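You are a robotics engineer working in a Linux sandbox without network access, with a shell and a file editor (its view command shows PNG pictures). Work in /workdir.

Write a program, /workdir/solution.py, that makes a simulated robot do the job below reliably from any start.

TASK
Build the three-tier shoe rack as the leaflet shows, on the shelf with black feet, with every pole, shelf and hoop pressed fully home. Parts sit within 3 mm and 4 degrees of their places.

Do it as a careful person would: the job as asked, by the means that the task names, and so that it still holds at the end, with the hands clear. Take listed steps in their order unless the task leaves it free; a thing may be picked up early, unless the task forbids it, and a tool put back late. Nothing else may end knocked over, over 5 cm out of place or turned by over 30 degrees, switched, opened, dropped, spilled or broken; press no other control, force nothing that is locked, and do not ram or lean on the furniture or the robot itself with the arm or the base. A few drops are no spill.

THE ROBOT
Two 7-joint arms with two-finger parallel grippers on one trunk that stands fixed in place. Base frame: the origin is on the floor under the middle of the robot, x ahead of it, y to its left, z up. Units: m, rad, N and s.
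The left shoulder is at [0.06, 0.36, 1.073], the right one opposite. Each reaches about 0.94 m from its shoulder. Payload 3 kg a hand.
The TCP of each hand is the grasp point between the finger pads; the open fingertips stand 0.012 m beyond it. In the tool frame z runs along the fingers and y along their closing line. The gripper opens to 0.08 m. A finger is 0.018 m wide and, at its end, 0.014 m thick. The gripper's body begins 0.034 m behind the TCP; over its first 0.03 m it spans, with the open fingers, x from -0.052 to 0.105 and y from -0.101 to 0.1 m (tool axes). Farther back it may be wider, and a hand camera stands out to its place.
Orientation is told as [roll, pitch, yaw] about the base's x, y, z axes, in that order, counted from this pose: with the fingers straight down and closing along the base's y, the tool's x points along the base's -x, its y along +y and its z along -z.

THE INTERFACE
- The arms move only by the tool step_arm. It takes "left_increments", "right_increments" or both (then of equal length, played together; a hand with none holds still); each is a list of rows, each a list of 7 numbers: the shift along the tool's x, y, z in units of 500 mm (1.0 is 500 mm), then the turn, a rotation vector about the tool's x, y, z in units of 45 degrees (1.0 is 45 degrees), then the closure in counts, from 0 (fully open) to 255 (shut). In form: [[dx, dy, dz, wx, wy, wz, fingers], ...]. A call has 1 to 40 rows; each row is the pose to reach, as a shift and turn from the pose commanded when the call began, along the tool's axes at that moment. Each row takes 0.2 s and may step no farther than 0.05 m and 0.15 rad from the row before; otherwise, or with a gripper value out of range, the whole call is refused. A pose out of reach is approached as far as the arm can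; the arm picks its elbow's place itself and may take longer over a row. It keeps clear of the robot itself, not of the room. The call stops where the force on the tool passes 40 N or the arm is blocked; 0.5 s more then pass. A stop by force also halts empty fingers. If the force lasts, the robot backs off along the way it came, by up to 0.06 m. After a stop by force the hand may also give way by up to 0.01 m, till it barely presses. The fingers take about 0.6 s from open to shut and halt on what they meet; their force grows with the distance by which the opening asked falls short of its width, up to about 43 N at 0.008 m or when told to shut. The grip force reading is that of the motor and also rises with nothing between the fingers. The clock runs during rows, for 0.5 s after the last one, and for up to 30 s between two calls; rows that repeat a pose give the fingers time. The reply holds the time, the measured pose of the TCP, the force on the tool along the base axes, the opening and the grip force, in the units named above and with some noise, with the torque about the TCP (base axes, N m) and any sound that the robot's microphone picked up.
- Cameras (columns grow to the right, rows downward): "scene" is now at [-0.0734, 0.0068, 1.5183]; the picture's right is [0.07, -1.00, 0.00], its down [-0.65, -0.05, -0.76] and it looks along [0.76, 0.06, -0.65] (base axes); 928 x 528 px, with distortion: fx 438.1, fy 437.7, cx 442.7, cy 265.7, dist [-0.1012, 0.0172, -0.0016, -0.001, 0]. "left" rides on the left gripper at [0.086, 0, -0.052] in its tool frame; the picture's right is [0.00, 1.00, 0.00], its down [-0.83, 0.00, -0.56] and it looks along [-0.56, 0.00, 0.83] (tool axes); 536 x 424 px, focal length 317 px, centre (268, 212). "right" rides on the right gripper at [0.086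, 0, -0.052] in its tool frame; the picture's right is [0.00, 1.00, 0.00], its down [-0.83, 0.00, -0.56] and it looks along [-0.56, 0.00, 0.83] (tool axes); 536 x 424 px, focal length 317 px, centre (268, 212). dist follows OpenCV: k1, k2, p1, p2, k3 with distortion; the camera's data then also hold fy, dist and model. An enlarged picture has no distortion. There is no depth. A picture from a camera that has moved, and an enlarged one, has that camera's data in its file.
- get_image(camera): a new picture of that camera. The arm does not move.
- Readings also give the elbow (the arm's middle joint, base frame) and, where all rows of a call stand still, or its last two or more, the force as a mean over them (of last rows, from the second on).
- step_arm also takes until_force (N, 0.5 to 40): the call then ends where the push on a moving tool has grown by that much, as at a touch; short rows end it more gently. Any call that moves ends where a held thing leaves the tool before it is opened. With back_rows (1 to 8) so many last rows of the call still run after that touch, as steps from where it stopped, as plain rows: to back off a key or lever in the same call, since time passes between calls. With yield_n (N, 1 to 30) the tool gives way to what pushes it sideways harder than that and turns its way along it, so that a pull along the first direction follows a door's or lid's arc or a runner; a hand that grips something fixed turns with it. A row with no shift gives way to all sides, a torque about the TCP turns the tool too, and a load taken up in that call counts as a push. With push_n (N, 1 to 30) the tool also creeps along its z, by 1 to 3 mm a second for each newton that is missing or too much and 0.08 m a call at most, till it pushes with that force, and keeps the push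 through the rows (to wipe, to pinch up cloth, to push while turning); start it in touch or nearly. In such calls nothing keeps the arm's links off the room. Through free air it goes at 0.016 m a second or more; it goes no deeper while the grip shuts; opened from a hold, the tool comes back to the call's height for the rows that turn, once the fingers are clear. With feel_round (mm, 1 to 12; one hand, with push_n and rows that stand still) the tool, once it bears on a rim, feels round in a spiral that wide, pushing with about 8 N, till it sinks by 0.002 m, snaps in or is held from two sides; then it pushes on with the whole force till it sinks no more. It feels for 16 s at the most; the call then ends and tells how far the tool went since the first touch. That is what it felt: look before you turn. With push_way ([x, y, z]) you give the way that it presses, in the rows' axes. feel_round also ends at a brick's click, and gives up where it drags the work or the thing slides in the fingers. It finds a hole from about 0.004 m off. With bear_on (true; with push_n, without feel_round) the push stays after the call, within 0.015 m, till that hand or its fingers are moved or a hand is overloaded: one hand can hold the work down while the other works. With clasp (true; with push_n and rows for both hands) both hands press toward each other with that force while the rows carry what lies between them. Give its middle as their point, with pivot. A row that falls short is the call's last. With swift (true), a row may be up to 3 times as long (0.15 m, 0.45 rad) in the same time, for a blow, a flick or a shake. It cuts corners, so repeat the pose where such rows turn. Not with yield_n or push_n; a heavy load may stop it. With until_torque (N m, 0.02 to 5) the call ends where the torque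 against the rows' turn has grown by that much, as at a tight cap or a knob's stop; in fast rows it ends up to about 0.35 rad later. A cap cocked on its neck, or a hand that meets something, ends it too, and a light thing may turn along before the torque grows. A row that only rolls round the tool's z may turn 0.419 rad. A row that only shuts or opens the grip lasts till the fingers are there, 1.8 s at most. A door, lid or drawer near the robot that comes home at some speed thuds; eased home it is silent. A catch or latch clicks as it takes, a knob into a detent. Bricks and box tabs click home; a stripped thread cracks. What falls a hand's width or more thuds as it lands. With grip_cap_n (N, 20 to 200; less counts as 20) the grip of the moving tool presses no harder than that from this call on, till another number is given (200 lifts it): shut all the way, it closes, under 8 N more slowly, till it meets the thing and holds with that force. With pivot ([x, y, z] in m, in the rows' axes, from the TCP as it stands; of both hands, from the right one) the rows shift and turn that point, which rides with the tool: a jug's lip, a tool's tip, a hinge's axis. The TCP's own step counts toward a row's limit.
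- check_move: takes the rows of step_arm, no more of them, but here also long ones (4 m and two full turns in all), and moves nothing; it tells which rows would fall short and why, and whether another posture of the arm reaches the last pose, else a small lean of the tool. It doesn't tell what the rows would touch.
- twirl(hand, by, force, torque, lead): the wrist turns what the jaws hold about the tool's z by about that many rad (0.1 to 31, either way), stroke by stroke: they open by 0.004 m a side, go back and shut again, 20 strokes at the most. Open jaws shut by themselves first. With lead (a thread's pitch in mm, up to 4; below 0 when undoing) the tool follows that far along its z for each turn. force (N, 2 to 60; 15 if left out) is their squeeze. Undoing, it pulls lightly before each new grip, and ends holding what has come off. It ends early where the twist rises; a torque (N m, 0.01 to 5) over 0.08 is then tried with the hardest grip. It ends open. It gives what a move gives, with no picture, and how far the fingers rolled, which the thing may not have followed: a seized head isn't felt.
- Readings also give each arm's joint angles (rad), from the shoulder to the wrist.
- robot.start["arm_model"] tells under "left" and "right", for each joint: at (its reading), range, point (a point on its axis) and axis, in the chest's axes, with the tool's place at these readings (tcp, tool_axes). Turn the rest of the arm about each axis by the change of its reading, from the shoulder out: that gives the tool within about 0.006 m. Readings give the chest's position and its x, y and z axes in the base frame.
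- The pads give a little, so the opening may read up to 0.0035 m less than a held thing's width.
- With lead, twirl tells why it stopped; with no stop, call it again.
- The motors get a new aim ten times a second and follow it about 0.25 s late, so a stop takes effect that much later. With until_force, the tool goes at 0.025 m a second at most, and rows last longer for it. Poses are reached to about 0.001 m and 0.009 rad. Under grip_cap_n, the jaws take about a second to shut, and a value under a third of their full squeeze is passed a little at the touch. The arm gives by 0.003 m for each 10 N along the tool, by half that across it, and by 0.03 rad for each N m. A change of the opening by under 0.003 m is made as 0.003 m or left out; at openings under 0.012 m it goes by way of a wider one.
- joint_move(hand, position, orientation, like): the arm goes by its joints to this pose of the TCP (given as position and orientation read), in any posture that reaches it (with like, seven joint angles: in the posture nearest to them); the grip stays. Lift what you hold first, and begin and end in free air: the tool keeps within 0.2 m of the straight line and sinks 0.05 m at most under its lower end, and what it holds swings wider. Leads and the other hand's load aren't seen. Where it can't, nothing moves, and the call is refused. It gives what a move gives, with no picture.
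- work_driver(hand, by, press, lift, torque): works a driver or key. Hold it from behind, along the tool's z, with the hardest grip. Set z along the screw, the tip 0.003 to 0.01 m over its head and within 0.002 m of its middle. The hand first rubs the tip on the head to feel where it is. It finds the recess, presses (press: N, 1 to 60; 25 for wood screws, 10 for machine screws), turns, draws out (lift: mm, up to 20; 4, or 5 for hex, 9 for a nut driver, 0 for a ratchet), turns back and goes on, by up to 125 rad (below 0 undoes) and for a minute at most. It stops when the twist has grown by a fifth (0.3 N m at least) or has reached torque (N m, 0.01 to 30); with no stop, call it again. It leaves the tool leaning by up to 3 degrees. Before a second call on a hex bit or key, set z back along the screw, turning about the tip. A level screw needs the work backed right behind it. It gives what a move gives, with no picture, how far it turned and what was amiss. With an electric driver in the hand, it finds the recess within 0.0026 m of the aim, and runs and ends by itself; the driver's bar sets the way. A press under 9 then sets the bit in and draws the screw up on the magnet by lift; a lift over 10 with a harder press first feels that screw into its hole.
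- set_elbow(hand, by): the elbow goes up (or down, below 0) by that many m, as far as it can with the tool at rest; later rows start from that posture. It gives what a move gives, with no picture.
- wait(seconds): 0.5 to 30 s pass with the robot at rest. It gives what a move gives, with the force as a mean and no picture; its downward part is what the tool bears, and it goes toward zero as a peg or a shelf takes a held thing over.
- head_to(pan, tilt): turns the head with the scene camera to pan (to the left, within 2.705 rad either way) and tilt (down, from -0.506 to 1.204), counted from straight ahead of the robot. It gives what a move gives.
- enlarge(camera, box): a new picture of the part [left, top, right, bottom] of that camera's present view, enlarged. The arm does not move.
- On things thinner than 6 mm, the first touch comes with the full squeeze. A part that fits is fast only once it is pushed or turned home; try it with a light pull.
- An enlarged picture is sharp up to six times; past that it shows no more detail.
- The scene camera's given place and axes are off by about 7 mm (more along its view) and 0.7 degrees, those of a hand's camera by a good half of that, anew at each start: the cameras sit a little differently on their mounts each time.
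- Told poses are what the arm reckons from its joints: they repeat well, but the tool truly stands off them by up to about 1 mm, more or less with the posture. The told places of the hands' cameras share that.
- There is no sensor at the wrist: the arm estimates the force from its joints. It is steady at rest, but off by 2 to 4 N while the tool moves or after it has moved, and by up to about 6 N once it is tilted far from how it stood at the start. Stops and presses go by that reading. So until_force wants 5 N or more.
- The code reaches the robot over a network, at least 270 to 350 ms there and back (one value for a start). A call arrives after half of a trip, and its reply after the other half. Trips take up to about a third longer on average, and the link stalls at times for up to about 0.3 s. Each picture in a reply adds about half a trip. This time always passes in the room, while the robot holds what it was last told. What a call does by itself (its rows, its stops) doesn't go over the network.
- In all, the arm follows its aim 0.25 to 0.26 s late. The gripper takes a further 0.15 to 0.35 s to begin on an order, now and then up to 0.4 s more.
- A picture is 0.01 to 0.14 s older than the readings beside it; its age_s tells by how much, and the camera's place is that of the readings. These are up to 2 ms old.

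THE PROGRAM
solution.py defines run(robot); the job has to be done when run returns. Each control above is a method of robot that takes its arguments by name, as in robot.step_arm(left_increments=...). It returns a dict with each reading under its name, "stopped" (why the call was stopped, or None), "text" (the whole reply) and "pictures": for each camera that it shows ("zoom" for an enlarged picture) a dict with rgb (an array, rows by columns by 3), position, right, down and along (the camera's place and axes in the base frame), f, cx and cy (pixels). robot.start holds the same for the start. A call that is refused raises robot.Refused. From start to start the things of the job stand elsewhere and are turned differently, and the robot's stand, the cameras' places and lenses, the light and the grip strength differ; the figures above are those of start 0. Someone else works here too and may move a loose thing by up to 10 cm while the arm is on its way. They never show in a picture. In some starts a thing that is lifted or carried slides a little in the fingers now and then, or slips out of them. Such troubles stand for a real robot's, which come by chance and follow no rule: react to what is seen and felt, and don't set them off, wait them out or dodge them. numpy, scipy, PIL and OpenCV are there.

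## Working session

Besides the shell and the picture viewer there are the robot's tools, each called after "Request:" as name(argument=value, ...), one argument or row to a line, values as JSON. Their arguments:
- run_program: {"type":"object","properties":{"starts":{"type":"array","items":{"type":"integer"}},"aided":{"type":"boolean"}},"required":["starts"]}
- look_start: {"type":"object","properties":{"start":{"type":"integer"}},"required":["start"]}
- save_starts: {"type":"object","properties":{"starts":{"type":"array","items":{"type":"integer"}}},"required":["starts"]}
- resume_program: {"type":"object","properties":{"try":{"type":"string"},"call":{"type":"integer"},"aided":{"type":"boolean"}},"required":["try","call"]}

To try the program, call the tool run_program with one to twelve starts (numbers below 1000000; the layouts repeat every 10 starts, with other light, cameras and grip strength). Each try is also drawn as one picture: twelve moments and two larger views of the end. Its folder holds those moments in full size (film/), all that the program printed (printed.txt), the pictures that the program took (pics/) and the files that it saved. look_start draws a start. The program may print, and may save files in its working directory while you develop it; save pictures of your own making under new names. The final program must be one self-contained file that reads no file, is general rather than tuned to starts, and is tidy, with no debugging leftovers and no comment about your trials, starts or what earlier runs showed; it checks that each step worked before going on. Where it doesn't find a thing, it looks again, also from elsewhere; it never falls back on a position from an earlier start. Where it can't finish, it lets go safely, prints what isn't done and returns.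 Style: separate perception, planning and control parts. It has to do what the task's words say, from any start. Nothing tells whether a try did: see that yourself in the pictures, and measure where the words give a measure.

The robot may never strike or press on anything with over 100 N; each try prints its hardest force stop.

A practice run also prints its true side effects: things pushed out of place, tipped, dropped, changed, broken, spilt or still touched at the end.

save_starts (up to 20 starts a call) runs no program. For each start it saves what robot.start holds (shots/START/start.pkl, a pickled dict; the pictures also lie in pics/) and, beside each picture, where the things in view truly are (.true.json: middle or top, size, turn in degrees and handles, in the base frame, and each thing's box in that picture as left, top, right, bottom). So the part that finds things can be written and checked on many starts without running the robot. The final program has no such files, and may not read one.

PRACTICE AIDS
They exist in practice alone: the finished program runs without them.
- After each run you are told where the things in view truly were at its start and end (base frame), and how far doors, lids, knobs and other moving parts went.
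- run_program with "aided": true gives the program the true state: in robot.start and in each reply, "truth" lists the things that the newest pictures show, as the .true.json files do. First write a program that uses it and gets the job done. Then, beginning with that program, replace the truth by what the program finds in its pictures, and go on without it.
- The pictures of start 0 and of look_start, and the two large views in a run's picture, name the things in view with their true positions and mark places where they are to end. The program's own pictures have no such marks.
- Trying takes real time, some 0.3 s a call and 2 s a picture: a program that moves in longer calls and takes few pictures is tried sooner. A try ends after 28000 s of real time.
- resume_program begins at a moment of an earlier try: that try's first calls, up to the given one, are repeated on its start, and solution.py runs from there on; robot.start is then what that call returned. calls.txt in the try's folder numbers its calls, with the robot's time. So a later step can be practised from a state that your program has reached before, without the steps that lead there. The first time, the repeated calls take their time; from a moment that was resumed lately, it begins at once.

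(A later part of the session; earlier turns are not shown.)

Request:
run_program(
  starts=[0,1,2,3,4,5,7,11],
  aided=true,
)

```text
start 0: the program ran to its end; ended at 67 s after 55 calls; force stops 0; side effects: none; picture: runs/009_start0/film.png
truly, at the start (base frame, m): footed shelf middle [0.791, -0.029, 0.76], turned -93.0 degrees; grid shelf middle [0.827, 0.433, 0.787], turned -2.0 degrees; wood-topped shelf middle [0.844, -0.513, 0.788], turned 0.0 degrees; copper pole middle [0.605, 0.271, 0.834], turned -90.0 degrees; copper pole middle [0.66, 0.271, 0.834], turned -90.0 degrees; copper pole middle [0.715, 0.271, 0.834], turned -90.0 degrees; copper pole middle [0.77, 0.272, 0.834], turned -90.0 degrees; copper pole middle [0.647, -0.353, 0.834], turned -87.0 degrees; copper pole middle [0.702, -0.35, 0.834], turned -87.0 degrees; copper pole middle [0.757, -0.346, 0.834], turned -87.0 degrees; copper pole middle [0.812, -0.343, 0.834], turned -87.0 degrees; copper hoop middle [0.93, 0.272, 0.802], turned -90.0 degrees; copper hoop middle [0.972, -0.333, 0.802], turned -87.0 degrees; drying block middle [0.81, 0.272, 0.754], turned -90.0 degrees; drying rest middle [0.827, 0.433, 0.762], turned -92.0 degrees
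truly, at the end (base frame, m): footed shelf middle [0.791, -0.029, 0.76], turned -93.0 degrees; grid shelf middle [0.827, 0.433, 0.787], turned -2.0 degrees; wood-topped shelf middle [0.844, -0.513, 0.788], turned 0.0 degrees; copper pole middle [0.606, 0.27, 0.834], turned -90.0 degrees; copper pole middle [0.66, 0.271, 0.834], turned -90.0 degrees; copper pole middle [0.715, 0.271, 0.834], turned -90.0 degrees; copper pole middle [0.77, 0.272, 0.834], turned -90.0 degrees; copper pole middle [0.647, -0.353, 0.834], turned -86.0 degrees; copper pole middle [0.702, -0.35, 0.834], turned -87.0 degrees; copper pole middle [0.757, -0.346, 0.834], turned -87.0 degrees; copper pole middle [0.812, -0.343, 0.834], turned -87.0 degrees; copper hoop middle [0.93, 0.272, 0.802], turned -90.0 degrees; copper hoop middle [0.972, -0.333, 0.802], turned -87.0 degrees
[0.0, -1.2, 0.1] M [0.29, 0.03, -0.02] gap 0.0801 0.0 q [-0.206, -0.852, -0.113, 2.412, -0.01, 1.326, -0.29] stop  {}
[183.6952 225.4668] [736.1758 386.2856]
jm left t 11.7 p [0.6052, 0.2706, 1.0082] o [0.005, -0.172, 0.0] F [-1.4, -1.1, -1.5] M [0.17, -0.18, 0.05] gap 0.0801 0.0 q [0.134, 0.016, 0.035, 2.274, -0.054, 0.684, 0.209] stop  {}
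jaw left t 13.5 p [0.6052, 0.2706, 1.008] o [0.003, -0.172, 0.0] F [-1.6, -0.9, -1.8] M [0.15, -0.2, 0.04] gap 0.04 0.0 q [0.133, 0.016, 0.035, 2.274, -0.052, 0.684, 0.208] stop  {}
MOVED [0. 0. 0.]
jaw left t 18.8 p [0.605, 0.2711, 0.9101] o [0.004, -0.169, 0.0] F [-0.1, -0.4, -0.4] M [0.0, -0.11, -0.09] gap 0.0226 43.1 q [0.136, 0.199, 0.026, 2.33, -0.084, 0.447, 0.234] stop  {}
REL up 20.5 [-0.0002 -0.0001 -0.0757] 0 0.0226 None None
REL over 22.9 [-0.0007  0.0008 -0.0759] 0 0.0226 None None
REL low 26.1 [ 0.0004  0.     -0.0765] 0 0.0226 None None
REL back 29.8 [-0.0001 -0.0002 -0.0757] 0 0.0226 None None
jaw left t 34.8 p [0.6053, 0.2704, 0.9108] o [0.002, -0.173, 0.0] F [0.0, -0.1, -0.6] M [-0.11, -0.05, 0.08] gap 0.0395 0.1 q [0.133, 0.197, 0.031, 2.332, -0.084, 0.443, 0.236] stop  {}
park left t 38.8 p [0.3796, 0.47, 1.2497] o [0.0, -0.264, 0.002] F [-1.2, -0.7, -1.1] M [0.2, -0.07, 0.0] gap 0.0395 0.0 q [-0.208, -0.852, -0.112, 2.414, -0.009, 1.325, -0.291] stop  {}
jm right t 41.5 p [0.6468, -0.3526, 1.0077] o [0.0, -0.174, 0.002] F [2.0, -1.5, 2.4] M [0.16, 0.33, 0.01] gap 0.0801 0.0 q [0.014, 0.108, 0.0, 2.157, -0.003, 0.702, 0.014] stop  {}
jaw right t 43.0 p [0.6467, -0.3529, 1.0078] o [0.0, -0.176, 0.0] F [1.9, -1.5, 2.1] M [0.15, 0.31, 0.0] gap 0.04 0.0 q [0.014, 0.108, 0.0, 2.157, -0.002, 0.702, 0.014] stop  {}
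MOVED [0. 0. 0.]
jaw right t 47.3 p [0.6472, -0.3528, 0.9102] o [0.0, -0.176, 0.0] F [0.3, -1.2, 1.7] M [0.18, 0.21, -0.09] gap 0.0226 43.1 q [0.014, 0.278, 0.0, 2.211, -0.003, 0.475, 0.014] stop  {}
REL up 49.2 [ 0.0002 -0.0001 -0.0761] 0 0.0226 None None
REL over 51.2 [ 0.0002  0.0007 -0.0757] 0 0.0226 None None
REL low 54.1 [ 0.0002 -0.0002 -0.076 ] 0 0.0226 None None
REL back 57.7 [ 0.0005 -0.0002 -0.0769] 0 0.0226 None None
jaw right t 62.7 p [0.6471, -0.3528, 0.9092] o [0.0, -0.176, 0.0] F [-0.7, 1.0, 3.0] M [-0.02, 0.15, 0.03] gap 0.0395 0.1 q [0.01, 0.279, 0.002, 2.215, -0.005, 0.471, 0.016] stop  {}
park right t 66.9 p [0.3795, -0.4699, 1.2497] o [-0.002, -0.264, 0.002] F [1.6, -2.2, 2.6] M [0.4, 0.23, 0.1] gap 0.0395 0.1 q [-0.206, -0.853, -0.113, 2.414, -0.012, 1.325, -0.291] stop  {}

start 1: the program ran to its end; ended at 68 s after 56 calls; force stops 0; side effects: none; picture: runs/009_start1/film.png
truly, at the start (base frame, m): footed shelf middle [0.765, -0.035, 0.76], turned -90.0 degrees; grid shelf middle [0.855, 0.427, 0.787], turned 0.0 degrees; wood-topped shelf middle [0.795, -0.51, 0.788], turned 2.0 degrees; copper pole middle [0.607, 0.271, 0.834], turned -91.0 degrees; copper pole middle [0.662, 0.27, 0.834], turned -91.0 degrees; copper pole middle [0.717, 0.268, 0.834], turned -91.0 degrees; copper pole middle [0.772, 0.267, 0.834], turned -91.0 degrees; copper pole middle [0.643, -0.328, 0.834], turned -92.0 degrees; copper pole middle [0.698, -0.33, 0.834], turned -92.0 degrees; copper pole middle [0.753, -0.331, 0.834], turned -92.0 degrees; copper pole middle [0.808, -0.333, 0.834], turned -92.0 degrees; copper hoop middle [0.932, 0.262, 0.802], turned -91.0 degrees; copper hoop middle [0.968, -0.337, 0.802], turned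 -92.0 degrees; drying block middle [0.812, 0.266, 0.754], turned -91.0 degrees
truly, at the end (base frame, m): footed shelf middle [0.765, -0.035, 0.76], turned -90.0 degrees; grid shelf middle [0.855, 0.427, 0.787], turned 0.0 degrees; wood-topped shelf middle [0.795, -0.51, 0.788], turned 2.0 degrees; copper pole middle [0.608, 0.27, 0.834], turned -92.0 degrees; copper pole middle [0.662, 0.27, 0.834], turned -91.0 degrees; copper pole middle [0.717, 0.268, 0.834], turned -91.0 degrees; copper pole middle [0.772, 0.267, 0.834], turned -91.0 degrees; copper pole middle [0.643, -0.328, 0.834], turned -92.0 degrees; copper pole middle [0.698, -0.33, 0.834], turned -92.0 degrees; copper pole middle [0.753, -0.331, 0.834], turned -92.0 degrees; copper pole middle [0.808, -0.333, 0.834], turned -92.0 degrees; copper hoop middle [0.932, 0.262, 0.802], turned -91.0 degrees; copper hoop middle [0.968, -0.337, 0.802], turned -92.0 degrees
.5] M [0.34, 0.02, 0.06] gap 0.08 0.1 q [-0.209, -0.85, -0.108, 2.412, -0.009, 1.323, -0.288] stop  {}
[166.0247 223.5687] [755.4701 395.2256]
jm left t 12.2 p [0.6074, 0.2707, 1.0081] o [0.0, -0.174, 0.001] F [0.0, 0.1, -0.1] M [0.09, -0.16, 0.01] gap 0.08 0.0 q [0.103, 0.019, 0.063, 2.269, -0.049, 0.681, 0.204] stop  {}
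jaw left t 13.6 p [0.6072, 0.2714, 1.008] o [0.0, -0.176, 0.001] F [0.1, -0.1, 0.0] M [0.1, -0.16, 0.02] gap 0.04 0.0 q [0.103, 0.019, 0.063, 2.271, -0.049, 0.681, 0.202] stop  {}
MOVED [0. 0. 0.]
jaw left t 18.8 p [0.6067, 0.2716, 0.9103] o [0.0, -0.176, 0.001] F [-0.2, -0.2, 0.4] M [0.12, 0.02, 0.12] gap 0.0226 40.7 q [0.106, 0.201, 0.054, 2.33, -0.091, 0.44, 0.239] stop  {}
REL up 20.6 [-0.0002 -0.0005 -0.0757] 0 0.0226 None None
REL over 22.6 [-0.0002  0.0005 -0.076 ] 0 0.0226 None None
REL low 25.5 [ 0.0011 -0.0004 -0.0762] 0 0.0226 None None
REL back 29.1 [ 0.0008 -0.0008 -0.0761] 0 0.0226 None None
jaw left t 34.1 p [0.6075, 0.2707, 0.9094] o [0.0, -0.176, -0.007] F [0.5, -0.3, -0.1] M [0.18, 0.0, 0.21] gap 0.0396 0.2 q [0.154, 0.204, 0.009, 2.328, -0.07, 0.436, 0.215] stop  {}
park left t 38.1 p [0.3798, 0.4702, 1.2496] o [0.002, -0.26, -0.002] F [-1.1, 0.6, -0.8] M [0.21, -0.11, 0.1] gap 0.0396 0.1 q [-0.208, -0.85, -0.112, 2.41, -0.012, 1.328, -0.291] stop  {}
jm right t 41.4 p [0.6428, -0.3286, 1.0087] o [0.003, -0.174, -0.004] F [-0.2, -2.2, -0.1] M [0.3, 0.02, 0.14] gap 0.08 0.1 q [0.03, 0.098, 0.024, 2.166, -0.012, 0.702, 0.066] stop  {}
jaw right t 43.0 p [0.6427, -0.3285, 1.0086] o [0.003, -0.174, -0.004] F [-0.2, -2.1, 0.0] M [0.29, 0.03, 0.14] gap 0.04 0.1 q [0.03, 0.098, 0.024, 2.166, -0.012, 0.703, 0.066] stop  {}
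MOVED [0. 0. 0.]
jaw right t 48.1 p [0.6431, -0.328, 0.9101] o [0.004, -0.175, -0.002] F [-0.4, 0.0, -1.6] M [-0.07, -0.17, 0.02] gap 0.0226 41.3 q [0.031, 0.272, 0.023, 2.224, -0.026, 0.473, 0.077] stop  {}
REL up 50.1 [ 0.0004 -0.0001 -0.0752] 0 0.0226 None None
REL over 52.0 [-0.0005 -0.0007 -0.0761] 0 0.0226 None None
REL low 55.0 [ 0.0005 -0.0012 -0.0759] 1 0.0226 None None
REL back 58.3 [-0.0001  0.0004 -0.0761] 0 0.0226 None None
jaw right t 63.4 p [0.6434, -0.3274, 0.9099] o [0.0, -0.171, -0.002] F [-1.0, -2.1, -0.4] M [0.2, -0.1, 0.04] gap 0.0396 0.0 q [0.035, 0.272, 0.021, 2.22, -0.035, 0.478, 0.086] stop  {}
park right t 68.2 p [0.3798, -0.4701, 1.2501] o [-0.003, -0.26, 0.003] F [1.1, -2.1, -0.9] M [0.22, 0.27, 0.11] gap 0.0396 0.1 q [-0.204, -0.848, -0.113, 2.409, -0.014, 1.328, -0.291] stop  {}

start 2: the program ran to its end; ended at 66 s after 56 calls; force stops 0; side effects: none; picture: runs/009_start2/film.png
truly, at the start (base frame, m): footed shelf middle [0.75, -0.043, 0.76], turned -90.0 degrees; grid shelf middle [0.866, 0.423, 0.787], turned 1.0 degrees; wood-topped shelf middle [0.808, -0.489, 0.788], turned -3.0 degrees; copper pole middle [0.628, 0.261, 0.834], turned -89.0 degrees; copper pole middle [0.683, 0.261, 0.834], turned -89.0 degrees; copper pole middle [0.738, 0.262, 0.834], turned -89.0 degrees; copper pole middle [0.793, 0.263, 0.834], turned -89.0 degrees; copper pole middle [0.63, -0.34, 0.834], turned -90.0 degrees; copper pole middle [0.685, -0.34, 0.834], turned -90.0 degrees; copper pole middle [0.74, -0.34, 0.834], turned -90.0 degrees; copper pole middle [0.795, -0.34, 0.834], turned -90.0 degrees; copper hoop middle [0.953, 0.264, 0.802], turned -89.0 degrees; copper hoop middle [0.955, -0.34, 0.802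], turned -90.0 degrees
truly, at the end (base frame, m): footed shelf middle [0.75, -0.043, 0.76], turned -90.0 degrees; grid shelf middle [0.866, 0.423, 0.787], turned 1.0 degrees; wood-topped shelf middle [0.808, -0.489, 0.788], turned -3.0 degrees; copper pole middle [0.628, 0.262, 0.834], turned -89.0 degrees; copper pole middle [0.683, 0.261, 0.834], turned -89.0 degrees; copper pole middle [0.738, 0.262, 0.834], turned -89.0 degrees; copper pole middle [0.793, 0.263, 0.834], turned -89.0 degrees; copper pole middle [0.629, -0.341, 0.834], turned -90.0 degrees; copper pole middle [0.685, -0.34, 0.834], turned -90.0 degrees; copper pole middle [0.74, -0.34, 0.834], turned -90.0 degrees; copper pole middle [0.795, -0.34, 0.834], turned -90.0 degrees; copper hoop middle [0.953, 0.264, 0.802], turned -89.0 degrees; copper hoop middle [0.955, -0.34, 0.802], turned -90.0 degrees
0.17, 0.12, -0.05] gap 0.0799 0.1 q [-0.206, -0.85, -0.11, 2.412, -0.012, 1.323, -0.284] stop  {}
[184.7347 226.6561] [735.403 386.896]
jm left t 11.4 p [0.6282, 0.2605, 1.0074] o [0.003, -0.176, -0.002] F [0.4, -1.1, 1.5] M [0.1, 0.08, 0.15] gap 0.0799 0.0 q [0.131, 0.082, 0.049, 2.192, -0.059, 0.696, 0.22] stop  {}
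jaw left t 13.0 p [0.628, 0.2609, 1.0075] o [0.002, -0.176, -0.002] F [0.3, -1.1, 1.5] M [0.1, 0.08, 0.15] gap 0.04 0.1 q [0.129, 0.08, 0.049, 2.192, -0.058, 0.696, 0.218] stop  {}
MOVED [0. 0. 0.]
jaw left t 18.1 p [0.6291, 0.261, 0.9105] o [-0.007, -0.167, 0.0] F [-1.4, -0.6, -0.8] M [-0.12, -0.22, 0.05] gap 0.0226 45.4 q [0.126, 0.257, 0.047, 2.241, -0.073, 0.478, 0.232] stop  {}
REL up 19.8 [-0.0011  0.     -0.0759] 0 0.0226 None None
REL over 21.6 [-0.0016  0.0002 -0.0764] 0 0.0226 None None
REL low 24.5 [ 0.0002  0.     -0.0763] 1 0.0226 None None
REL back 27.8 [-0.001  -0.0003 -0.0761] 0 0.0226 None None
jaw left t 33.3 p [0.6289, 0.2611, 0.9103] o [0.0, -0.171, -0.002] F [-1.1, -3.4, 1.2] M [0.3, -0.2, 0.38] gap 0.0396 0.0 q [0.127, 0.257, 0.045, 2.243, -0.089, 0.475, 0.246] stop  {}
park left t 37.4 p [0.3799, 0.4705, 1.2502] o [-0.002, -0.258, 0.0] F [1.7, -2.3, -1.7] M [0.34, 0.08, 0.13] gap 0.0396 0.0 q [-0.202, -0.848, -0.115, 2.407, -0.012, 1.332, -0.29] stop  {}
jm right t 40.6 p [0.6298, -0.3403, 1.0085] o [-0.003, -0.171, 0.002] F [0.8, -1.3, -0.6] M [0.07, 0.13, 0.04] gap 0.0799 0.2 q [0.016, 0.063, 0.021, 2.211, -0.016, 0.696, 0.045] stop  {}
jaw right t 42.7 p [0.6298, -0.3403, 1.0086] o [-0.003, -0.171, 0.002] F [0.7, -1.2, -0.5] M [0.07, 0.12, 0.03] gap 0.04 0.1 q [0.016, 0.063, 0.021, 2.211, -0.016, 0.696, 0.045] stop  {}
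MOVED [0. 0. 0.]
jaw right t 47.7 p [0.6297, -0.3401, 0.9102] o [0.005, -0.176, 0.0] F [-1.0, -0.8, 1.9] M [0.0, -0.11, -0.1] gap 0.0226 45.4 q [0.01, 0.239, 0.023, 2.276, -0.012, 0.452, 0.044] stop  {}
REL up 49.5 [-0.0004  0.0001 -0.0755] 0 0.0226 None None
REL over 51.4 [ 0.      0.0007 -0.0759] 0 0.0226 None None
REL low 54.2 [ 0.0004 -0.0006 -0.0757] 1 0.0226 None None
REL back 57.4 [-0.0002 -0.0009 -0.075 ] 1 0.0226 None None
jaw right t 62.2 p [0.6297, -0.3408, 0.9105] o [-0.002, -0.171, 0.002] F [-0.4, 0.4, 1.6] M [-0.24, 0.23, 0.16] gap 0.0396 0.0 q [0.014, 0.239, 0.019, 2.271, -0.028, 0.461, 0.056] stop  {}
park right t 66.3 p [0.38, -0.47, 1.2498] o [0.004, -0.26, -0.002] F [0.4, -1.2, 1.0] M [0.07, 0.13, -0.01] gap 0.0396 0.1 q [-0.209, -0.848, -0.112, 2.409, -0.007, 1.328, -0.293] stop  {}

start 3: the program ran to its end; ended at 73 s after 56 calls; force stops 0; side effects: none; picture: runs/009_start3/film.png
truly, at the start (base frame, m): footed shelf middle [0.762, -0.034, 0.76], turned -92.0 degrees; grid shelf middle [0.819, 0.417, 0.787], turned 4.0 degrees; wood-topped shelf middle [0.841, -0.494, 0.788], turned 1.0 degrees; copper pole middle [0.604, 0.265, 0.834], turned -90.0 degrees; copper pole middle [0.659, 0.264, 0.834], turned -90.0 degrees; copper pole middle [0.714, 0.264, 0.834], turned -90.0 degrees; copper pole middle [0.769, 0.264, 0.834], turned -90.0 degrees; copper pole middle [0.628, -0.328, 0.834], turned -90.0 degrees; copper pole middle [0.683, -0.329, 0.834], turned -90.0 degrees; copper pole middle [0.738, -0.329, 0.834], turned -90.0 degrees; copper pole middle [0.793, -0.329, 0.834], turned -90.0 degrees; copper hoop middle [0.929, 0.263, 0.802], turned -90.0 degrees; copper hoop middle [0.953, -0.329, 0.802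], turned -90.0 degrees; drying block middle [0.833, -0.329, 0.754], turned -90.0 degrees
truly, at the end (base frame, m): footed shelf middle [0.762, -0.034, 0.76], turned -92.0 degrees; grid shelf middle [0.819, 0.417, 0.787], turned 4.0 degrees; wood-topped shelf middle [0.841, -0.494, 0.788], turned 1.0 degrees; copper pole middle [0.605, 0.265, 0.834], turned -90.0 degrees; copper pole middle [0.659, 0.264, 0.834], turned -90.0 degrees; copper pole middle [0.714, 0.264, 0.834], turned -90.0 degrees; copper pole middle [0.769, 0.264, 0.834], turned -90.0 degrees; copper pole middle [0.628, -0.328, 0.834], turned -90.0 degrees; copper pole middle [0.683, -0.329, 0.834], turned -90.0 degrees; copper pole middle [0.738, -0.329, 0.834], turned -90.0 degrees; copper pole middle [0.793, -0.329, 0.834], turned -90.0 degrees; copper hoop middle [0.929, 0.263, 0.802], turned -90.0 degrees; copper hoop middle [0.953, -0.329, 0.802], turned -90.0 degrees
1, 0.05, 0.09] gap 0.0799 0.0 q [-0.208, -0.848, -0.112, 2.41, -0.01, 1.326, -0.29] stop  {}
[149.0532 221.5764] [774.2548 403.7002]
jm left t 13.2 p [0.6041, 0.2645, 1.0076] o [-0.002, -0.174, 0.003] F [0.2, 1.7, 0.1] M [-0.19, -0.02, -0.09] gap 0.0799 0.1 q [0.122, 0.014, 0.058, 2.276, -0.049, 0.681, 0.216] stop  {}
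jaw left t 14.6 p [0.6041, 0.2648, 1.0079] o [-0.002, -0.174, 0.003] F [-0.1, 1.5, -0.3] M [-0.17, -0.05, -0.1] gap 0.04 0.1 q [0.122, 0.014, 0.058, 2.276, -0.047, 0.681, 0.216] stop  {}
MOVED [0. 0. 0.]
jaw left t 20.4 p [0.6041, 0.2651, 0.9099] o [0.007, -0.174, -0.003] F [1.2, 0.7, 0.5] M [0.1, 0.07, 0.01] gap 0.0227 44.9 q [0.129, 0.199, 0.044, 2.334, -0.103, 0.44, 0.257] stop  {}
REL up 22.3 [ 0.0007 -0.0004 -0.0753] 0 0.0227 None None
REL over 24.5 [ 0.0008 -0.0008 -0.076 ] 0 0.0227 None None
REL low 27.9 [ 0.     -0.0008 -0.0755] 1 0.0227 None None
REL back 31.6 [ 0.0004 -0.0006 -0.075 ] 1 0.0227 None None
jaw left t 37.0 p [0.6043, 0.2655, 0.9105] o [-0.002, -0.175, -0.003] F [0.1, 0.9, 1.4] M [-0.1, 0.11, -0.07] gap 0.0397 0.0 q [0.119, 0.197, 0.052, 2.334, -0.087, 0.438, 0.241] stop  {}
park left t 41.3 p [0.3794, 0.4703, 1.2501] o [-0.002, -0.263, 0.005] F [1.2, 1.0, 0.6] M [0.09, 0.05, 0.05] gap 0.0397 0.1 q [-0.209, -0.852, -0.112, 2.412, -0.009, 1.326, -0.288] stop  {}
jm right t 44.7 p [0.6279, -0.3282, 1.0085] o [-0.004, -0.173, -0.004] F [0.8, 1.2, 0.9] M [-0.04, 0.18, 0.13] gap 0.0799 0.0 q [0.035, 0.058, 0.023, 2.218, -0.024, 0.693, 0.079] stop  {}
jaw right t 46.2 p [0.6277, -0.3284, 1.0082] o [-0.004, -0.173, -0.004] F [0.6, 0.7, 1.1] M [0.01, 0.04, 0.12] gap 0.04 0.0 q [0.035, 0.058, 0.023, 2.218, -0.024, 0.693, 0.079] stop  {}
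MOVED [0. 0. 0.]
jaw right t 52.6 p [0.6279, -0.327, 0.9103] o [0.0, -0.173, 0.0] F [0.3, 2.1, 1.0] M [-0.26, 0.09, 0.1] gap 0.0227 44.6 q [0.042, 0.236, 0.017, 2.276, -0.033, 0.456, 0.086] stop  {}
REL up 54.5 [ 0.0001 -0.0003 -0.0761] 0 0.0227 None None
REL over 56.5 [ 0.0003  0.0001 -0.0761] 0 0.0227 None None
REL low 59.8 [ 0.     -0.0003 -0.0757] 0 0.0227 None None
REL back 63.6 [-0.0003 -0.0008 -0.0763] 0 0.0227 None None
jaw right t 68.9 p [0.628, -0.3278, 0.9099] o [0.0, -0.173, 0.0] F [1.2, 1.0, 1.0] M [-0.12, 0.26, 0.13] gap 0.0397 0.0 q [0.038, 0.236, 0.019, 2.278, -0.033, 0.456, 0.084] stop  {}
park right t 73.1 p [0.3798, -0.4705, 1.2497] o [-0.004, -0.26, 0.005] F [-0.6, 1.8, -0.4] M [-0.24, -0.06, 0.09] gap 0.0397 0.1 q [-0.206, -0.848, -0.113, 2.41, -0.012, 1.328, -0.295] stop  {}

start 4: the program ran to its end; ended at 69 s after 56 calls; force stops 0; side effects: none; picture: runs/009_start4/film.png
truly, at the start (base frame, m): footed shelf middle [0.765, -0.035, 0.76], turned -90.0 degrees; grid shelf middle [0.85, 0.422, 0.787], turned 0.0 degrees; wood-topped shelf middle [0.85, -0.492, 0.788], turned 0.0 degrees; copper pole middle [0.63, 0.27, 0.834], turned -90.0 degrees; copper pole middle [0.685, 0.27, 0.834], turned -90.0 degrees; copper pole middle [0.74, 0.27, 0.834], turned -90.0 degrees; copper pole middle [0.795, 0.27, 0.834], turned -90.0 degrees; copper pole middle [0.63, -0.34, 0.834], turned -90.0 degrees; copper pole middle [0.685, -0.34, 0.834], turned -90.0 degrees; copper pole middle [0.74, -0.34, 0.834], turned -90.0 degrees; copper pole middle [0.795, -0.34, 0.834], turned -90.0 degrees; copper hoop middle [0.955, 0.27, 0.802], turned -90.0 degrees; copper hoop middle [0.955, -0.34, 0.802], turned -90.0 degrees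; drying block middle [0.835, -0.34, 0.754], turned -90.0 degrees; drying rest middle [0.85, -0.492, 0.762], turned -90.0 degrees; drying block middle [0.835, 0.27, 0.754], turned -90.0 degrees
truly, at the end (base frame, m): footed shelf middle [0.765, -0.035, 0.76], turned -90.0 degrees; grid shelf middle [0.85, 0.422, 0.787], turned 0.0 degrees; wood-topped shelf middle [0.85, -0.492, 0.788], turned 0.0 degrees; copper pole middle [0.63, 0.269, 0.834], turned -91.0 degrees; copper pole middle [0.685, 0.27, 0.834], turned -90.0 degrees; copper pole middle [0.74, 0.27, 0.834], turned -90.0 degrees; copper pole middle [0.795, 0.27, 0.834], turned -90.0 degrees; copper pole middle [0.629, -0.341, 0.834], turned -90.0 degrees; copper pole middle [0.685, -0.34, 0.834], turned -90.0 degrees; copper pole middle [0.74, -0.34, 0.834], turned -90.0 degrees; copper pole middle [0.795, -0.34, 0.834], turned -90.0 degrees; copper hoop middle [0.955, 0.27, 0.802], turned -90.0 degrees; copper hoop middle [0.955, -0.34, 0.802], turned -90.0 degrees
] M [0.14, 0.09, 0.11] gap 0.0801 0.0 q [-0.208, -0.85, -0.112, 2.41, -0.01, 1.328, -0.286] stop  {}
[184.4146 226.0339] [732.5588 386.0359]
jm left t 12.6 p [0.63, 0.2699, 1.0081] o [0.0, -0.175, -0.002] F [-0.4, 1.8, 1.2] M [-0.27, 0.1, -0.21] gap 0.0801 0.1 q [0.11, 0.082, 0.052, 2.189, -0.049, 0.698, 0.194] stop  {}
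jaw left t 14.0 p [0.63, 0.27, 1.008] o [0.0, -0.175, -0.002] F [-0.3, 1.8, 1.0] M [-0.29, 0.1, -0.23] gap 0.04 0.0 q [0.11, 0.082, 0.052, 2.189, -0.049, 0.698, 0.194] stop  {}
MOVED [0. 0. 0.]
jaw left t 19.6 p [0.6307, 0.2702, 0.9107] o [0.0, -0.175, 0.007] F [-0.1, 0.9, 1.0] M [0.07, 0.17, -0.07] gap 0.0226 46.2 q [0.117, 0.255, 0.04, 2.244, -0.082, 0.469, 0.232] stop  {}
REL up 21.5 [-0.0007 -0.0007 -0.0765] 0 0.0226 None None
REL over 23.4 [-0.0012 -0.0006 -0.0765] 0 0.0226 None None
REL low 26.7 [-0.0001  0.0002 -0.0769] 0 0.0226 None None
REL back 30.3 [-0.0006 -0.0006 -0.0765] 0 0.0226 None None
jaw left t 35.3 p [0.6303, 0.27, 0.9106] o [-0.002, -0.176, -0.001] F [0.3, 1.1, 1.6] M [-0.13, 0.2, 0.02] gap 0.0395 0.0 q [0.159, 0.255, 0.0, 2.246, -0.058, 0.468, 0.206] stop  {}
park left t 39.5 p [0.3799, 0.4706, 1.2496] o [0.004, -0.263, 0.0] F [-0.2, 0.5, 1.5] M [-0.02, 0.35, -0.06] gap 0.0395 0.1 q [-0.204, -0.852, -0.113, 2.412, -0.014, 1.325, -0.29] stop  {}
jm right t 42.0 p [0.6304, -0.3397, 1.0076] o [-0.002, -0.171, 0.0] F [-0.3, 0.5, -1.5] M [-0.01, -0.05, -0.07] gap 0.0801 0.0 q [0.017, 0.065, 0.019, 2.211, -0.014, 0.695, 0.047] stop  {}
jaw right t 43.5 p [0.6302, -0.3398, 1.0077] o [-0.002, -0.171, 0.0] F [-0.7, 0.2, -1.9] M [0.03, -0.06, -0.06] gap 0.04 0.0 q [0.017, 0.065, 0.019, 2.213, -0.014, 0.693, 0.047] stop  {}
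MOVED [0. 0. 0.]
jaw right t 49.0 p [0.6305, -0.3403, 0.9097] o [0.009, -0.178, -0.001] F [0.5, -0.2, -0.1] M [0.24, 0.05, 0.0] gap 0.0226 45.8 q [0.012, 0.241, 0.023, 2.274, -0.007, 0.45, 0.042] stop  {}
REL up 50.9 [-0.0008 -0.0003 -0.0756] 0 0.0226 None None
REL over 52.9 [-0.001   0.0003 -0.0762] 0 0.0226 None None
REL low 56.1 [-0.0013 -0.0007 -0.0756] 0 0.0226 None None
REL back 59.7 [-0.0017 -0.0005 -0.0753] 0 0.0226 None None
jaw right t 64.9 p [0.6301, -0.3401, 0.9101] o [0.004, -0.175, -0.002] F [-0.3, -0.5, -0.8] M [0.16, 0.11, 0.13] gap 0.0395 0.1 q [0.012, 0.239, 0.023, 2.272, -0.016, 0.456, 0.049] stop  {}
park right t 69.1 p [0.3798, -0.4701, 1.25] o [-0.002, -0.264, 0.004] F [1.0, -0.8, -0.8] M [0.07, 0.18, -0.13] gap 0.0395 0.1 q [-0.208, -0.852, -0.112, 2.412, -0.01, 1.325, -0.293] stop  {}

start 5: the program ran to its end; ended at 70 s after 55 calls; force stops 0; side effects: none; picture: runs/009_start5/film.png
truly, at the start (base frame, m): footed shelf middle [0.765, -0.035, 0.76], turned -90.0 degrees; grid shelf middle [0.85, 0.422, 0.787], turned 0.0 degrees; wood-topped shelf middle [0.85, -0.492, 0.788], turned 0.0 degrees; copper pole middle [0.63, 0.27, 0.834], turned -90.0 degrees; copper pole middle [0.685, 0.27, 0.834], turned -90.0 degrees; copper pole middle [0.74, 0.27, 0.834], turned -90.0 degrees; copper pole middle [0.795, 0.27, 0.834], turned -90.0 degrees; copper pole middle [0.63, -0.34, 0.834], turned -90.0 degrees; copper pole middle [0.685, -0.34, 0.834], turned -90.0 degrees; copper pole middle [0.74, -0.34, 0.834], turned -90.0 degrees; copper pole middle [0.795, -0.34, 0.834], turned -90.0 degrees; copper hoop middle [0.955, 0.27, 0.802], turned -90.0 degrees; copper hoop middle [0.955, -0.34, 0.802], turned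 -90.0 degrees; drying block middle [0.835, -0.34, 0.754], turned -90.0 degrees; drying rest middle [0.85, -0.492, 0.762], turned -90.0 degrees
truly, at the end (base frame, m): footed shelf middle [0.765, -0.035, 0.76], turned -90.0 degrees; grid shelf middle [0.85, 0.422, 0.787], turned 0.0 degrees; wood-topped shelf middle [0.85, -0.492, 0.788], turned 0.0 degrees; copper pole middle [0.63, 0.27, 0.834], turned -90.0 degrees; copper pole middle [0.685, 0.27, 0.834], turned -90.0 degrees; copper pole middle [0.74, 0.27, 0.834], turned -90.0 degrees; copper pole middle [0.795, 0.27, 0.834], turned -90.0 degrees; copper pole middle [0.63, -0.34, 0.834], turned -90.0 degrees; copper pole middle [0.685, -0.34, 0.834], turned -90.0 degrees; copper pole middle [0.74, -0.34, 0.834], turned -90.0 degrees; copper pole middle [0.795, -0.34, 0.834], turned -90.0 degrees; copper hoop middle [0.955, 0.27, 0.802], turned -90.0 degrees; copper hoop middle [0.955, -0.34, 0.802], turned -90.0 degrees
.9, 1.4] M [0.29, -0.09, 0.04] gap 0.0799 0.0 q [-0.206, -0.85, -0.112, 2.41, -0.01, 1.328, -0.29] stop  {}
[158.8755 223.2409] [763.3572 399.2755]
jm left t 12.5 p [0.6298, 0.2694, 1.008] o [0.003, -0.175, 0.0] F [0.6, -0.6, 1.5] M [-0.08, 0.27, 0.06] gap 0.0799 0.0 q [0.131, 0.082, 0.033, 2.189, -0.054, 0.7, 0.202] stop  {}
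jaw left t 14.2 p [0.6297, 0.2698, 1.0082] o [0.003, -0.176, 0.0] F [0.5, -0.7, 1.5] M [-0.08, 0.27, 0.07] gap 0.04 0.3 q [0.129, 0.08, 0.033, 2.19, -0.054, 0.7, 0.201] stop  {}
MOVED [0. 0. 0.]
jaw left t 19.9 p [0.63, 0.27, 0.9098] o [0.003, -0.173, 0.0] F [0.6, -0.6, 1.1] M [-0.02, 0.17, 0.04] gap 0.0226 40.7 q [0.134, 0.257, 0.023, 2.244, -0.08, 0.471, 0.225] stop  {}
REL up 21.7 [ 0.0003  0.     -0.0757] 0 0.0226 None None
REL over 23.8 [-0.0003  0.0005 -0.075 ] 0 0.0226 None None
REL low 27.1 [ 0.0001  0.0003 -0.0754] 0 0.0226 None None
REL back 30.8 [-0.0004 -0.0001 -0.0757] 0 0.0226 None None
jaw left t 36.2 p [0.6301, 0.2696, 0.9103] o [0.004, -0.172, 0.0] F [-0.1, -1.6, 0.8] M [0.19, 0.14, -0.08] gap 0.0396 0.1 q [0.131, 0.257, 0.026, 2.244, -0.084, 0.473, 0.227] stop  {}
park left t 40.5 p [0.3794, 0.4705, 1.2497] o [0.002, -0.262, 0.003] F [2.6, -0.4, 0.6] M [0.03, 0.33, -0.06] gap 0.0396 0.1 q [-0.208, -0.852, -0.112, 2.412, -0.012, 1.326, -0.288] stop  {}
jm right t 43.2 p [0.6299, -0.3394, 1.0074] o [-0.002, -0.174, 0.0] F [-1.4, -1.2, -1.7] M [0.12, -0.15, 0.19] gap 0.0799 0.0 q [0.017, 0.063, 0.019, 2.215, -0.016, 0.689, 0.049] stop  {}
jaw right t 44.7 p [0.6298, -0.3397, 1.0077] o [-0.002, -0.174, 0.0] F [-1.5, -1.1, -1.7] M [0.11, -0.13, 0.19] gap 0.04 0.0 q [0.017, 0.063, 0.019, 2.215, -0.016, 0.689, 0.049] stop  {}
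MOVED [0. 0. 0.]
jaw right t 49.2 p [0.6303, -0.34, 0.9102] o [-0.002, -0.174, 0.0] F [-0.2, -1.7, -1.1] M [0.1, -0.03, 0.31] gap 0.0226 40.9 q [0.019, 0.239, 0.016, 2.271, -0.026, 0.456, 0.058] stop  {}
REL up 51.1 [ 0.0001  0.0001 -0.0761] 0 0.0226 None None
REL over 53.1 [-0.0003 -0.0003 -0.0747] 0 0.0226 None None
REL low 56.7 [-0.0001 -0.0002 -0.0766] 0 0.0226 None None
REL back 60.3 [-0.0009  0.0002 -0.076 ] 0 0.0226 None None
jaw right t 65.5 p [0.6307, -0.3403, 0.9103] o [-0.002, -0.174, 0.0] F [-0.9, -1.8, 0.3] M [0.29, 0.0, 0.23] gap 0.0396 0.0 q [0.017, 0.241, 0.017, 2.271, -0.028, 0.456, 0.058] stop  {}
park right t 69.7 p [0.3798, -0.47, 1.2501] o [0.002, -0.258, 0.002] F [0.5, -1.0, -1.3] M [0.18, 0.02, 0.09] gap 0.0396 0.0 q [-0.206, -0.846, -0.113, 2.409, -0.009, 1.33, -0.293] stop  {}

start 7: the program ran to its end; ended at 75 s after 56 calls; force stops 0; side effects: none; picture: runs/009_start7/film.png
truly, at the start (base frame, m): footed shelf middle [0.765, -0.035, 0.76], turned -90.0 degrees; grid shelf middle [0.85, 0.422, 0.787], turned 0.0 degrees; wood-topped shelf middle [0.85, -0.492, 0.788], turned 0.0 degrees; copper pole middle [0.63, 0.27, 0.834], turned -90.0 degrees; copper pole middle [0.685, 0.27, 0.834], turned -90.0 degrees; copper pole middle [0.74, 0.27, 0.834], turned -90.0 degrees; copper pole middle [0.795, 0.27, 0.834], turned -90.0 degrees; copper pole middle [0.63, -0.34, 0.834], turned -90.0 degrees; copper pole middle [0.685, -0.34, 0.834], turned -90.0 degrees; copper pole middle [0.74, -0.34, 0.834], turned -90.0 degrees; copper pole middle [0.795, -0.34, 0.834], turned -90.0 degrees; copper hoop middle [0.955, 0.27, 0.802], turned -90.0 degrees; copper hoop middle [0.955, -0.34, 0.802], turned -90.0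 degrees; drying block middle [0.835, -0.34, 0.754], turned -90.0 degrees; drying rest middle [0.85, -0.492, 0.762], turned -90.0 degrees
truly, at the end (base frame, m): footed shelf middle [0.765, -0.035, 0.76], turned -90.0 degrees; grid shelf middle [0.85, 0.422, 0.787], turned 0.0 degrees; wood-topped shelf middle [0.85, -0.492, 0.788], turned 0.0 degrees; copper pole middle [0.63, 0.27, 0.834], turned -89.0 degrees; copper pole middle [0.685, 0.27, 0.834], turned -90.0 degrees; copper pole middle [0.74, 0.27, 0.834], turned -90.0 degrees; copper pole middle [0.795, 0.27, 0.834], turned -90.0 degrees; copper pole middle [0.629, -0.339, 0.834], turned -90.0 degrees; copper pole middle [0.685, -0.34, 0.834], turned -90.0 degrees; copper pole middle [0.74, -0.34, 0.834], turned -90.0 degrees; copper pole middle [0.795, -0.34, 0.834], turned -90.0 degrees; copper hoop middle [0.955, 0.27, 0.802], turned -90.0 degrees; copper hoop middle [0.955, -0.34, 0.802], turned -90.0 degrees
.3, 0.6] M [-0.12, -0.01, 0.17] gap 0.0799 0.0 q [-0.208, -0.85, -0.112, 2.41, -0.009, 1.326, -0.288] stop  {}
[168.0197 223.5196] [754.0287 394.0949]
jm left t 14.4 p [0.6303, 0.2702, 1.0079] o [0.002, -0.174, 0.004] F [-0.4, 0.7, 0.0] M [-0.12, -0.13, -0.18] gap 0.0799 0.1 q [0.12, 0.084, 0.04, 2.187, -0.054, 0.7, 0.204] stop  {}
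jaw left t 16.0 p [0.6303, 0.2702, 1.008] o [0.003, -0.174, 0.004] F [-0.4, 0.8, -0.1] M [-0.13, -0.14, -0.19] gap 0.04 0.2 q [0.12, 0.084, 0.04, 2.187, -0.054, 0.7, 0.204] stop  {}
MOVED [0. 0. 0.]
jaw left t 22.1 p [0.6306, 0.2701, 0.9102] o [0.004, -0.173, -0.005] F [-2.0, 0.6, 0.7] M [-0.11, -0.2, -0.08] gap 0.0225 34.8 q [0.126, 0.257, 0.031, 2.243, -0.08, 0.473, 0.218] stop  {}
REL up 24.1 [-0.0007  0.0004 -0.076 ] 0 0.0225 None None
REL over 26.3 [-0.0002 -0.0002 -0.0758] 0 0.0225 None None
REL low 29.7 [ 0.0001 -0.001  -0.0755] 1 0.0225 None None
REL back 33.7 [-0.0002  0.0004 -0.0763] 0 0.0225 None None
jaw left t 39.1 p [0.6303, 0.2698, 0.9102] o [0.003, -0.174, 0.006] F [-0.7, -1.1, 0.1] M [-0.02, -0.08, -0.05] gap 0.0396 0.0 q [0.171, 0.257, -0.012, 2.244, -0.065, 0.471, 0.22] stop  {}
park left t 43.5 p [0.3796, 0.4702, 1.25] o [0.002, -0.26, 0.0] F [-0.3, 0.0, 2.9] M [0.08, -0.09, -0.17] gap 0.0396 0.1 q [-0.208, -0.85, -0.112, 2.41, -0.01, 1.328, -0.29] stop  {}
jm right t 46.1 p [0.6298, -0.3397, 1.0075] o [0.0, -0.173, -0.003] F [0.8, -0.5, 0.7] M [0.12, -0.02, 0.23] gap 0.0799 0.2 q [0.03, 0.065, 0.007, 2.213, -0.012, 0.691, 0.049] stop  {}
jaw right t 47.6 p [0.6297, -0.34, 1.0076] o [0.0, -0.173, -0.003] F [0.8, -0.4, 0.6] M [0.11, -0.01, 0.23] gap 0.04 0.0 q [0.03, 0.065, 0.007, 2.215, -0.012, 0.691, 0.049] stop  {}
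MOVED [0. 0. 0.]
jaw right t 53.4 p [0.6293, -0.3401, 0.9095] o [0.0, -0.176, -0.002] F [0.6, -0.5, 0.6] M [0.06, -0.02, 0.12] gap 0.0225 34.9 q [0.031, 0.239, 0.005, 2.278, -0.016, 0.45, 0.051] stop  {}
REL up 55.2 [ 0.0008  0.0001 -0.0746] 0 0.0225 None None
REL over 57.3 [ 0.0008 -0.0002 -0.0756] 0 0.0225 None None
REL low 60.7 [ 0.0009  0.0002 -0.0754] 0 0.0225 None None
REL back 64.9 [ 0.0009  0.0009 -0.0745] 0 0.0225 None None
jaw right t 70.1 p [0.6302, -0.34, 0.9104] o [0.002, -0.171, 0.0] F [-0.5, 0.7, 0.1] M [-0.09, -0.3, 0.0] gap 0.0396 0.1 q [0.026, 0.239, 0.009, 2.271, -0.012, 0.459, 0.045] stop  {}
park right t 74.5 p [0.3799, -0.4701, 1.2501] o [0.003, -0.26, 0.002] F [1.5, 0.5, 0.2] M [0.1, 0.0, 0.09] gap 0.0396 0.0 q [-0.204, -0.848, -0.115, 2.409, -0.009, 1.33, -0.295] stop  {}

start 11: the program ran to its end; ended at 69 s after 56 calls; force stops 0; side effects: none; picture: runs/009_start11/film.png
truly, at the start (base frame, m): footed shelf middle [0.765, -0.035, 0.76], turned -90.0 degrees; grid shelf middle [0.855, 0.427, 0.787], turned 0.0 degrees; wood-topped shelf middle [0.795, -0.51, 0.788], turned 2.0 degrees; copper pole middle [0.607, 0.271, 0.834], turned -91.0 degrees; copper pole middle [0.662, 0.27, 0.834], turned -91.0 degrees; copper pole middle [0.717, 0.268, 0.834], turned -91.0 degrees; copper pole middle [0.772, 0.267, 0.834], turned -91.0 degrees; copper pole middle [0.643, -0.328, 0.834], turned -92.0 degrees; copper pole middle [0.698, -0.33, 0.834], turned -92.0 degrees; copper pole middle [0.753, -0.331, 0.834], turned -92.0 degrees; copper pole middle [0.808, -0.333, 0.834], turned -92.0 degrees; copper hoop middle [0.932, 0.262, 0.802], turned -91.0 degrees; copper hoop middle [0.968, -0.337, 0.802], turned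 -92.0 degrees; drying block middle [0.848, -0.334, 0.754], turned -92.0 degrees; drying rest middle [0.795, -0.51, 0.762], turned -88.0 degrees
truly, at the end (base frame, m): footed shelf middle [0.765, -0.035, 0.76], turned -90.0 degrees; grid shelf middle [0.855, 0.427, 0.787], turned 0.0 degrees; wood-topped shelf middle [0.795, -0.51, 0.788], turned 2.0 degrees; copper pole middle [0.607, 0.27, 0.834], turned -92.0 degrees; copper pole middle [0.662, 0.27, 0.834], turned -91.0 degrees; copper pole middle [0.717, 0.268, 0.834], turned -91.0 degrees; copper pole middle [0.772, 0.267, 0.834], turned -91.0 degrees; copper pole middle [0.642, -0.329, 0.834], turned -92.0 degrees; copper pole middle [0.698, -0.33, 0.834], turned -92.0 degrees; copper pole middle [0.753, -0.331, 0.834], turned -92.0 degrees; copper pole middle [0.808, -0.333, 0.834], turned -92.0 degrees; copper hoop middle [0.932, 0.262, 0.802], turned -91.0 degrees; copper hoop middle [0.968, -0.337, 0.802], turned -92.0 degrees
 0.02, 0.12] gap 0.0801 0.1 q [-0.211, -0.852, -0.113, 2.412, -0.005, 1.326, -0.291] stop  {}
[149.035  220.3971] [773.6582 402.4591]
jm left t 12.7 p [0.6061, 0.2718, 1.0088] o [0.002, -0.173, 0.0] F [-0.6, 0.3, 3.1] M [-0.23, 0.0, 0.08] gap 0.0801 0.1 q [0.124, 0.017, 0.042, 2.269, -0.049, 0.686, 0.201] stop  {}
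jaw left t 15.1 p [0.6072, 0.2709, 1.0074] o [0.002, -0.171, 0.0] F [-1.1, 0.0, 3.9] M [-0.21, -0.08, -0.04] gap 0.0399 0.1 q [0.126, 0.023, 0.042, 2.265, -0.049, 0.684, 0.202] stop  {}
MOVED [0. 0. 0.]
jaw left t 20.5 p [0.6072, 0.2718, 0.9097] o [-0.007, -0.171, 0.002] F [-1.0, 1.1, 3.2] M [-0.3, -0.05, 0.21] gap 0.0227 52.8 q [0.119, 0.202, 0.04, 2.327, -0.066, 0.443, 0.216] stop  {}
REL up 22.4 [ 0.0004  0.     -0.0756] 0 0.0227 None None
REL over 24.5 [-0.0001  0.0002 -0.0751] 0 0.0227 None None
REL low 27.5 [ 0.0001  0.0009 -0.0756] 1 0.0227 None None
REL back 31.4 [-0.0005  0.0002 -0.0756] 1 0.0227 None None
jaw left t 35.6 p [0.6077, 0.2712, 0.9375] o [0.005, -0.168, -0.002] F [-0.1, -0.1, 3.3] M [-0.1, 0.17, 0.09] gap 0.0395 0.0 q [0.12, 0.148, 0.044, 2.311, -0.079, 0.52, 0.225] stop  {}
park left t 39.6 p [0.3797, 0.4697, 1.2502] o [0.002, -0.26, -0.001] F [-1.5, 0.5, 0.7] M [-0.2, -0.09, 0.1] gap 0.0395 0.0 q [-0.206, -0.85, -0.112, 2.409, -0.01, 1.33, -0.293] stop  {}
jm right t 42.2 p [0.6432, -0.3279, 1.0079] o [-0.004, -0.18, 0.0] F [-0.9, -0.1, 1.9] M [-0.09, -0.15, -0.02] gap 0.0801 0.0 q [0.04, 0.099, 0.016, 2.169, -0.023, 0.695, 0.073] stop  {}
jaw right t 43.6 p [0.6431, -0.328, 1.0078] o [-0.002, -0.171, 0.0] F [-1.2, -0.2, 2.1] M [-0.11, -0.16, -0.02] gap 0.0399 0.1 q [0.04, 0.101, 0.017, 2.162, -0.021, 0.707, 0.072] stop  {}
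MOVED [0. 0. 0.]
jaw right t 49.1 p [0.6432, -0.3281, 0.9103] o [0.007, -0.178, -0.002] F [0.6, 1.2, 1.3] M [-0.18, 0.06, 0.05] gap 0.0227 52.3 q [0.035, 0.271, 0.019, 2.225, -0.019, 0.468, 0.072] stop  {}
REL up 50.9 [-0.0006 -0.0004 -0.0757] 0 0.0227 None None
REL over 52.9 [ 0.      0.0002 -0.0763] 0 0.0227 None None
REL low 56.0 [-0.0007 -0.0005 -0.0755] 1 0.0227 None None
REL back 59.4 [-0.0004 -0.0008 -0.0763] 0 0.0227 None None
jaw right t 64.4 p [0.6432, -0.3282, 0.9102] o [-0.002, -0.173, 0.0] F [1.7, 1.4, 3.3] M [-0.19, 0.11, 0.15] gap 0.0395 0.1 q [0.038, 0.272, 0.017, 2.222, -0.035, 0.476, 0.084] stop  {}
park right t 68.6 p [0.3798, -0.4701, 1.2498] o [-0.004, -0.265, 0.0] F [1.3, 1.0, 0.5] M [-0.15, 0.13, 0.09] gap 0.0395 0.0 q [-0.209, -0.853, -0.11, 2.414, -0.01, 1.323, -0.291] stop  {}
```

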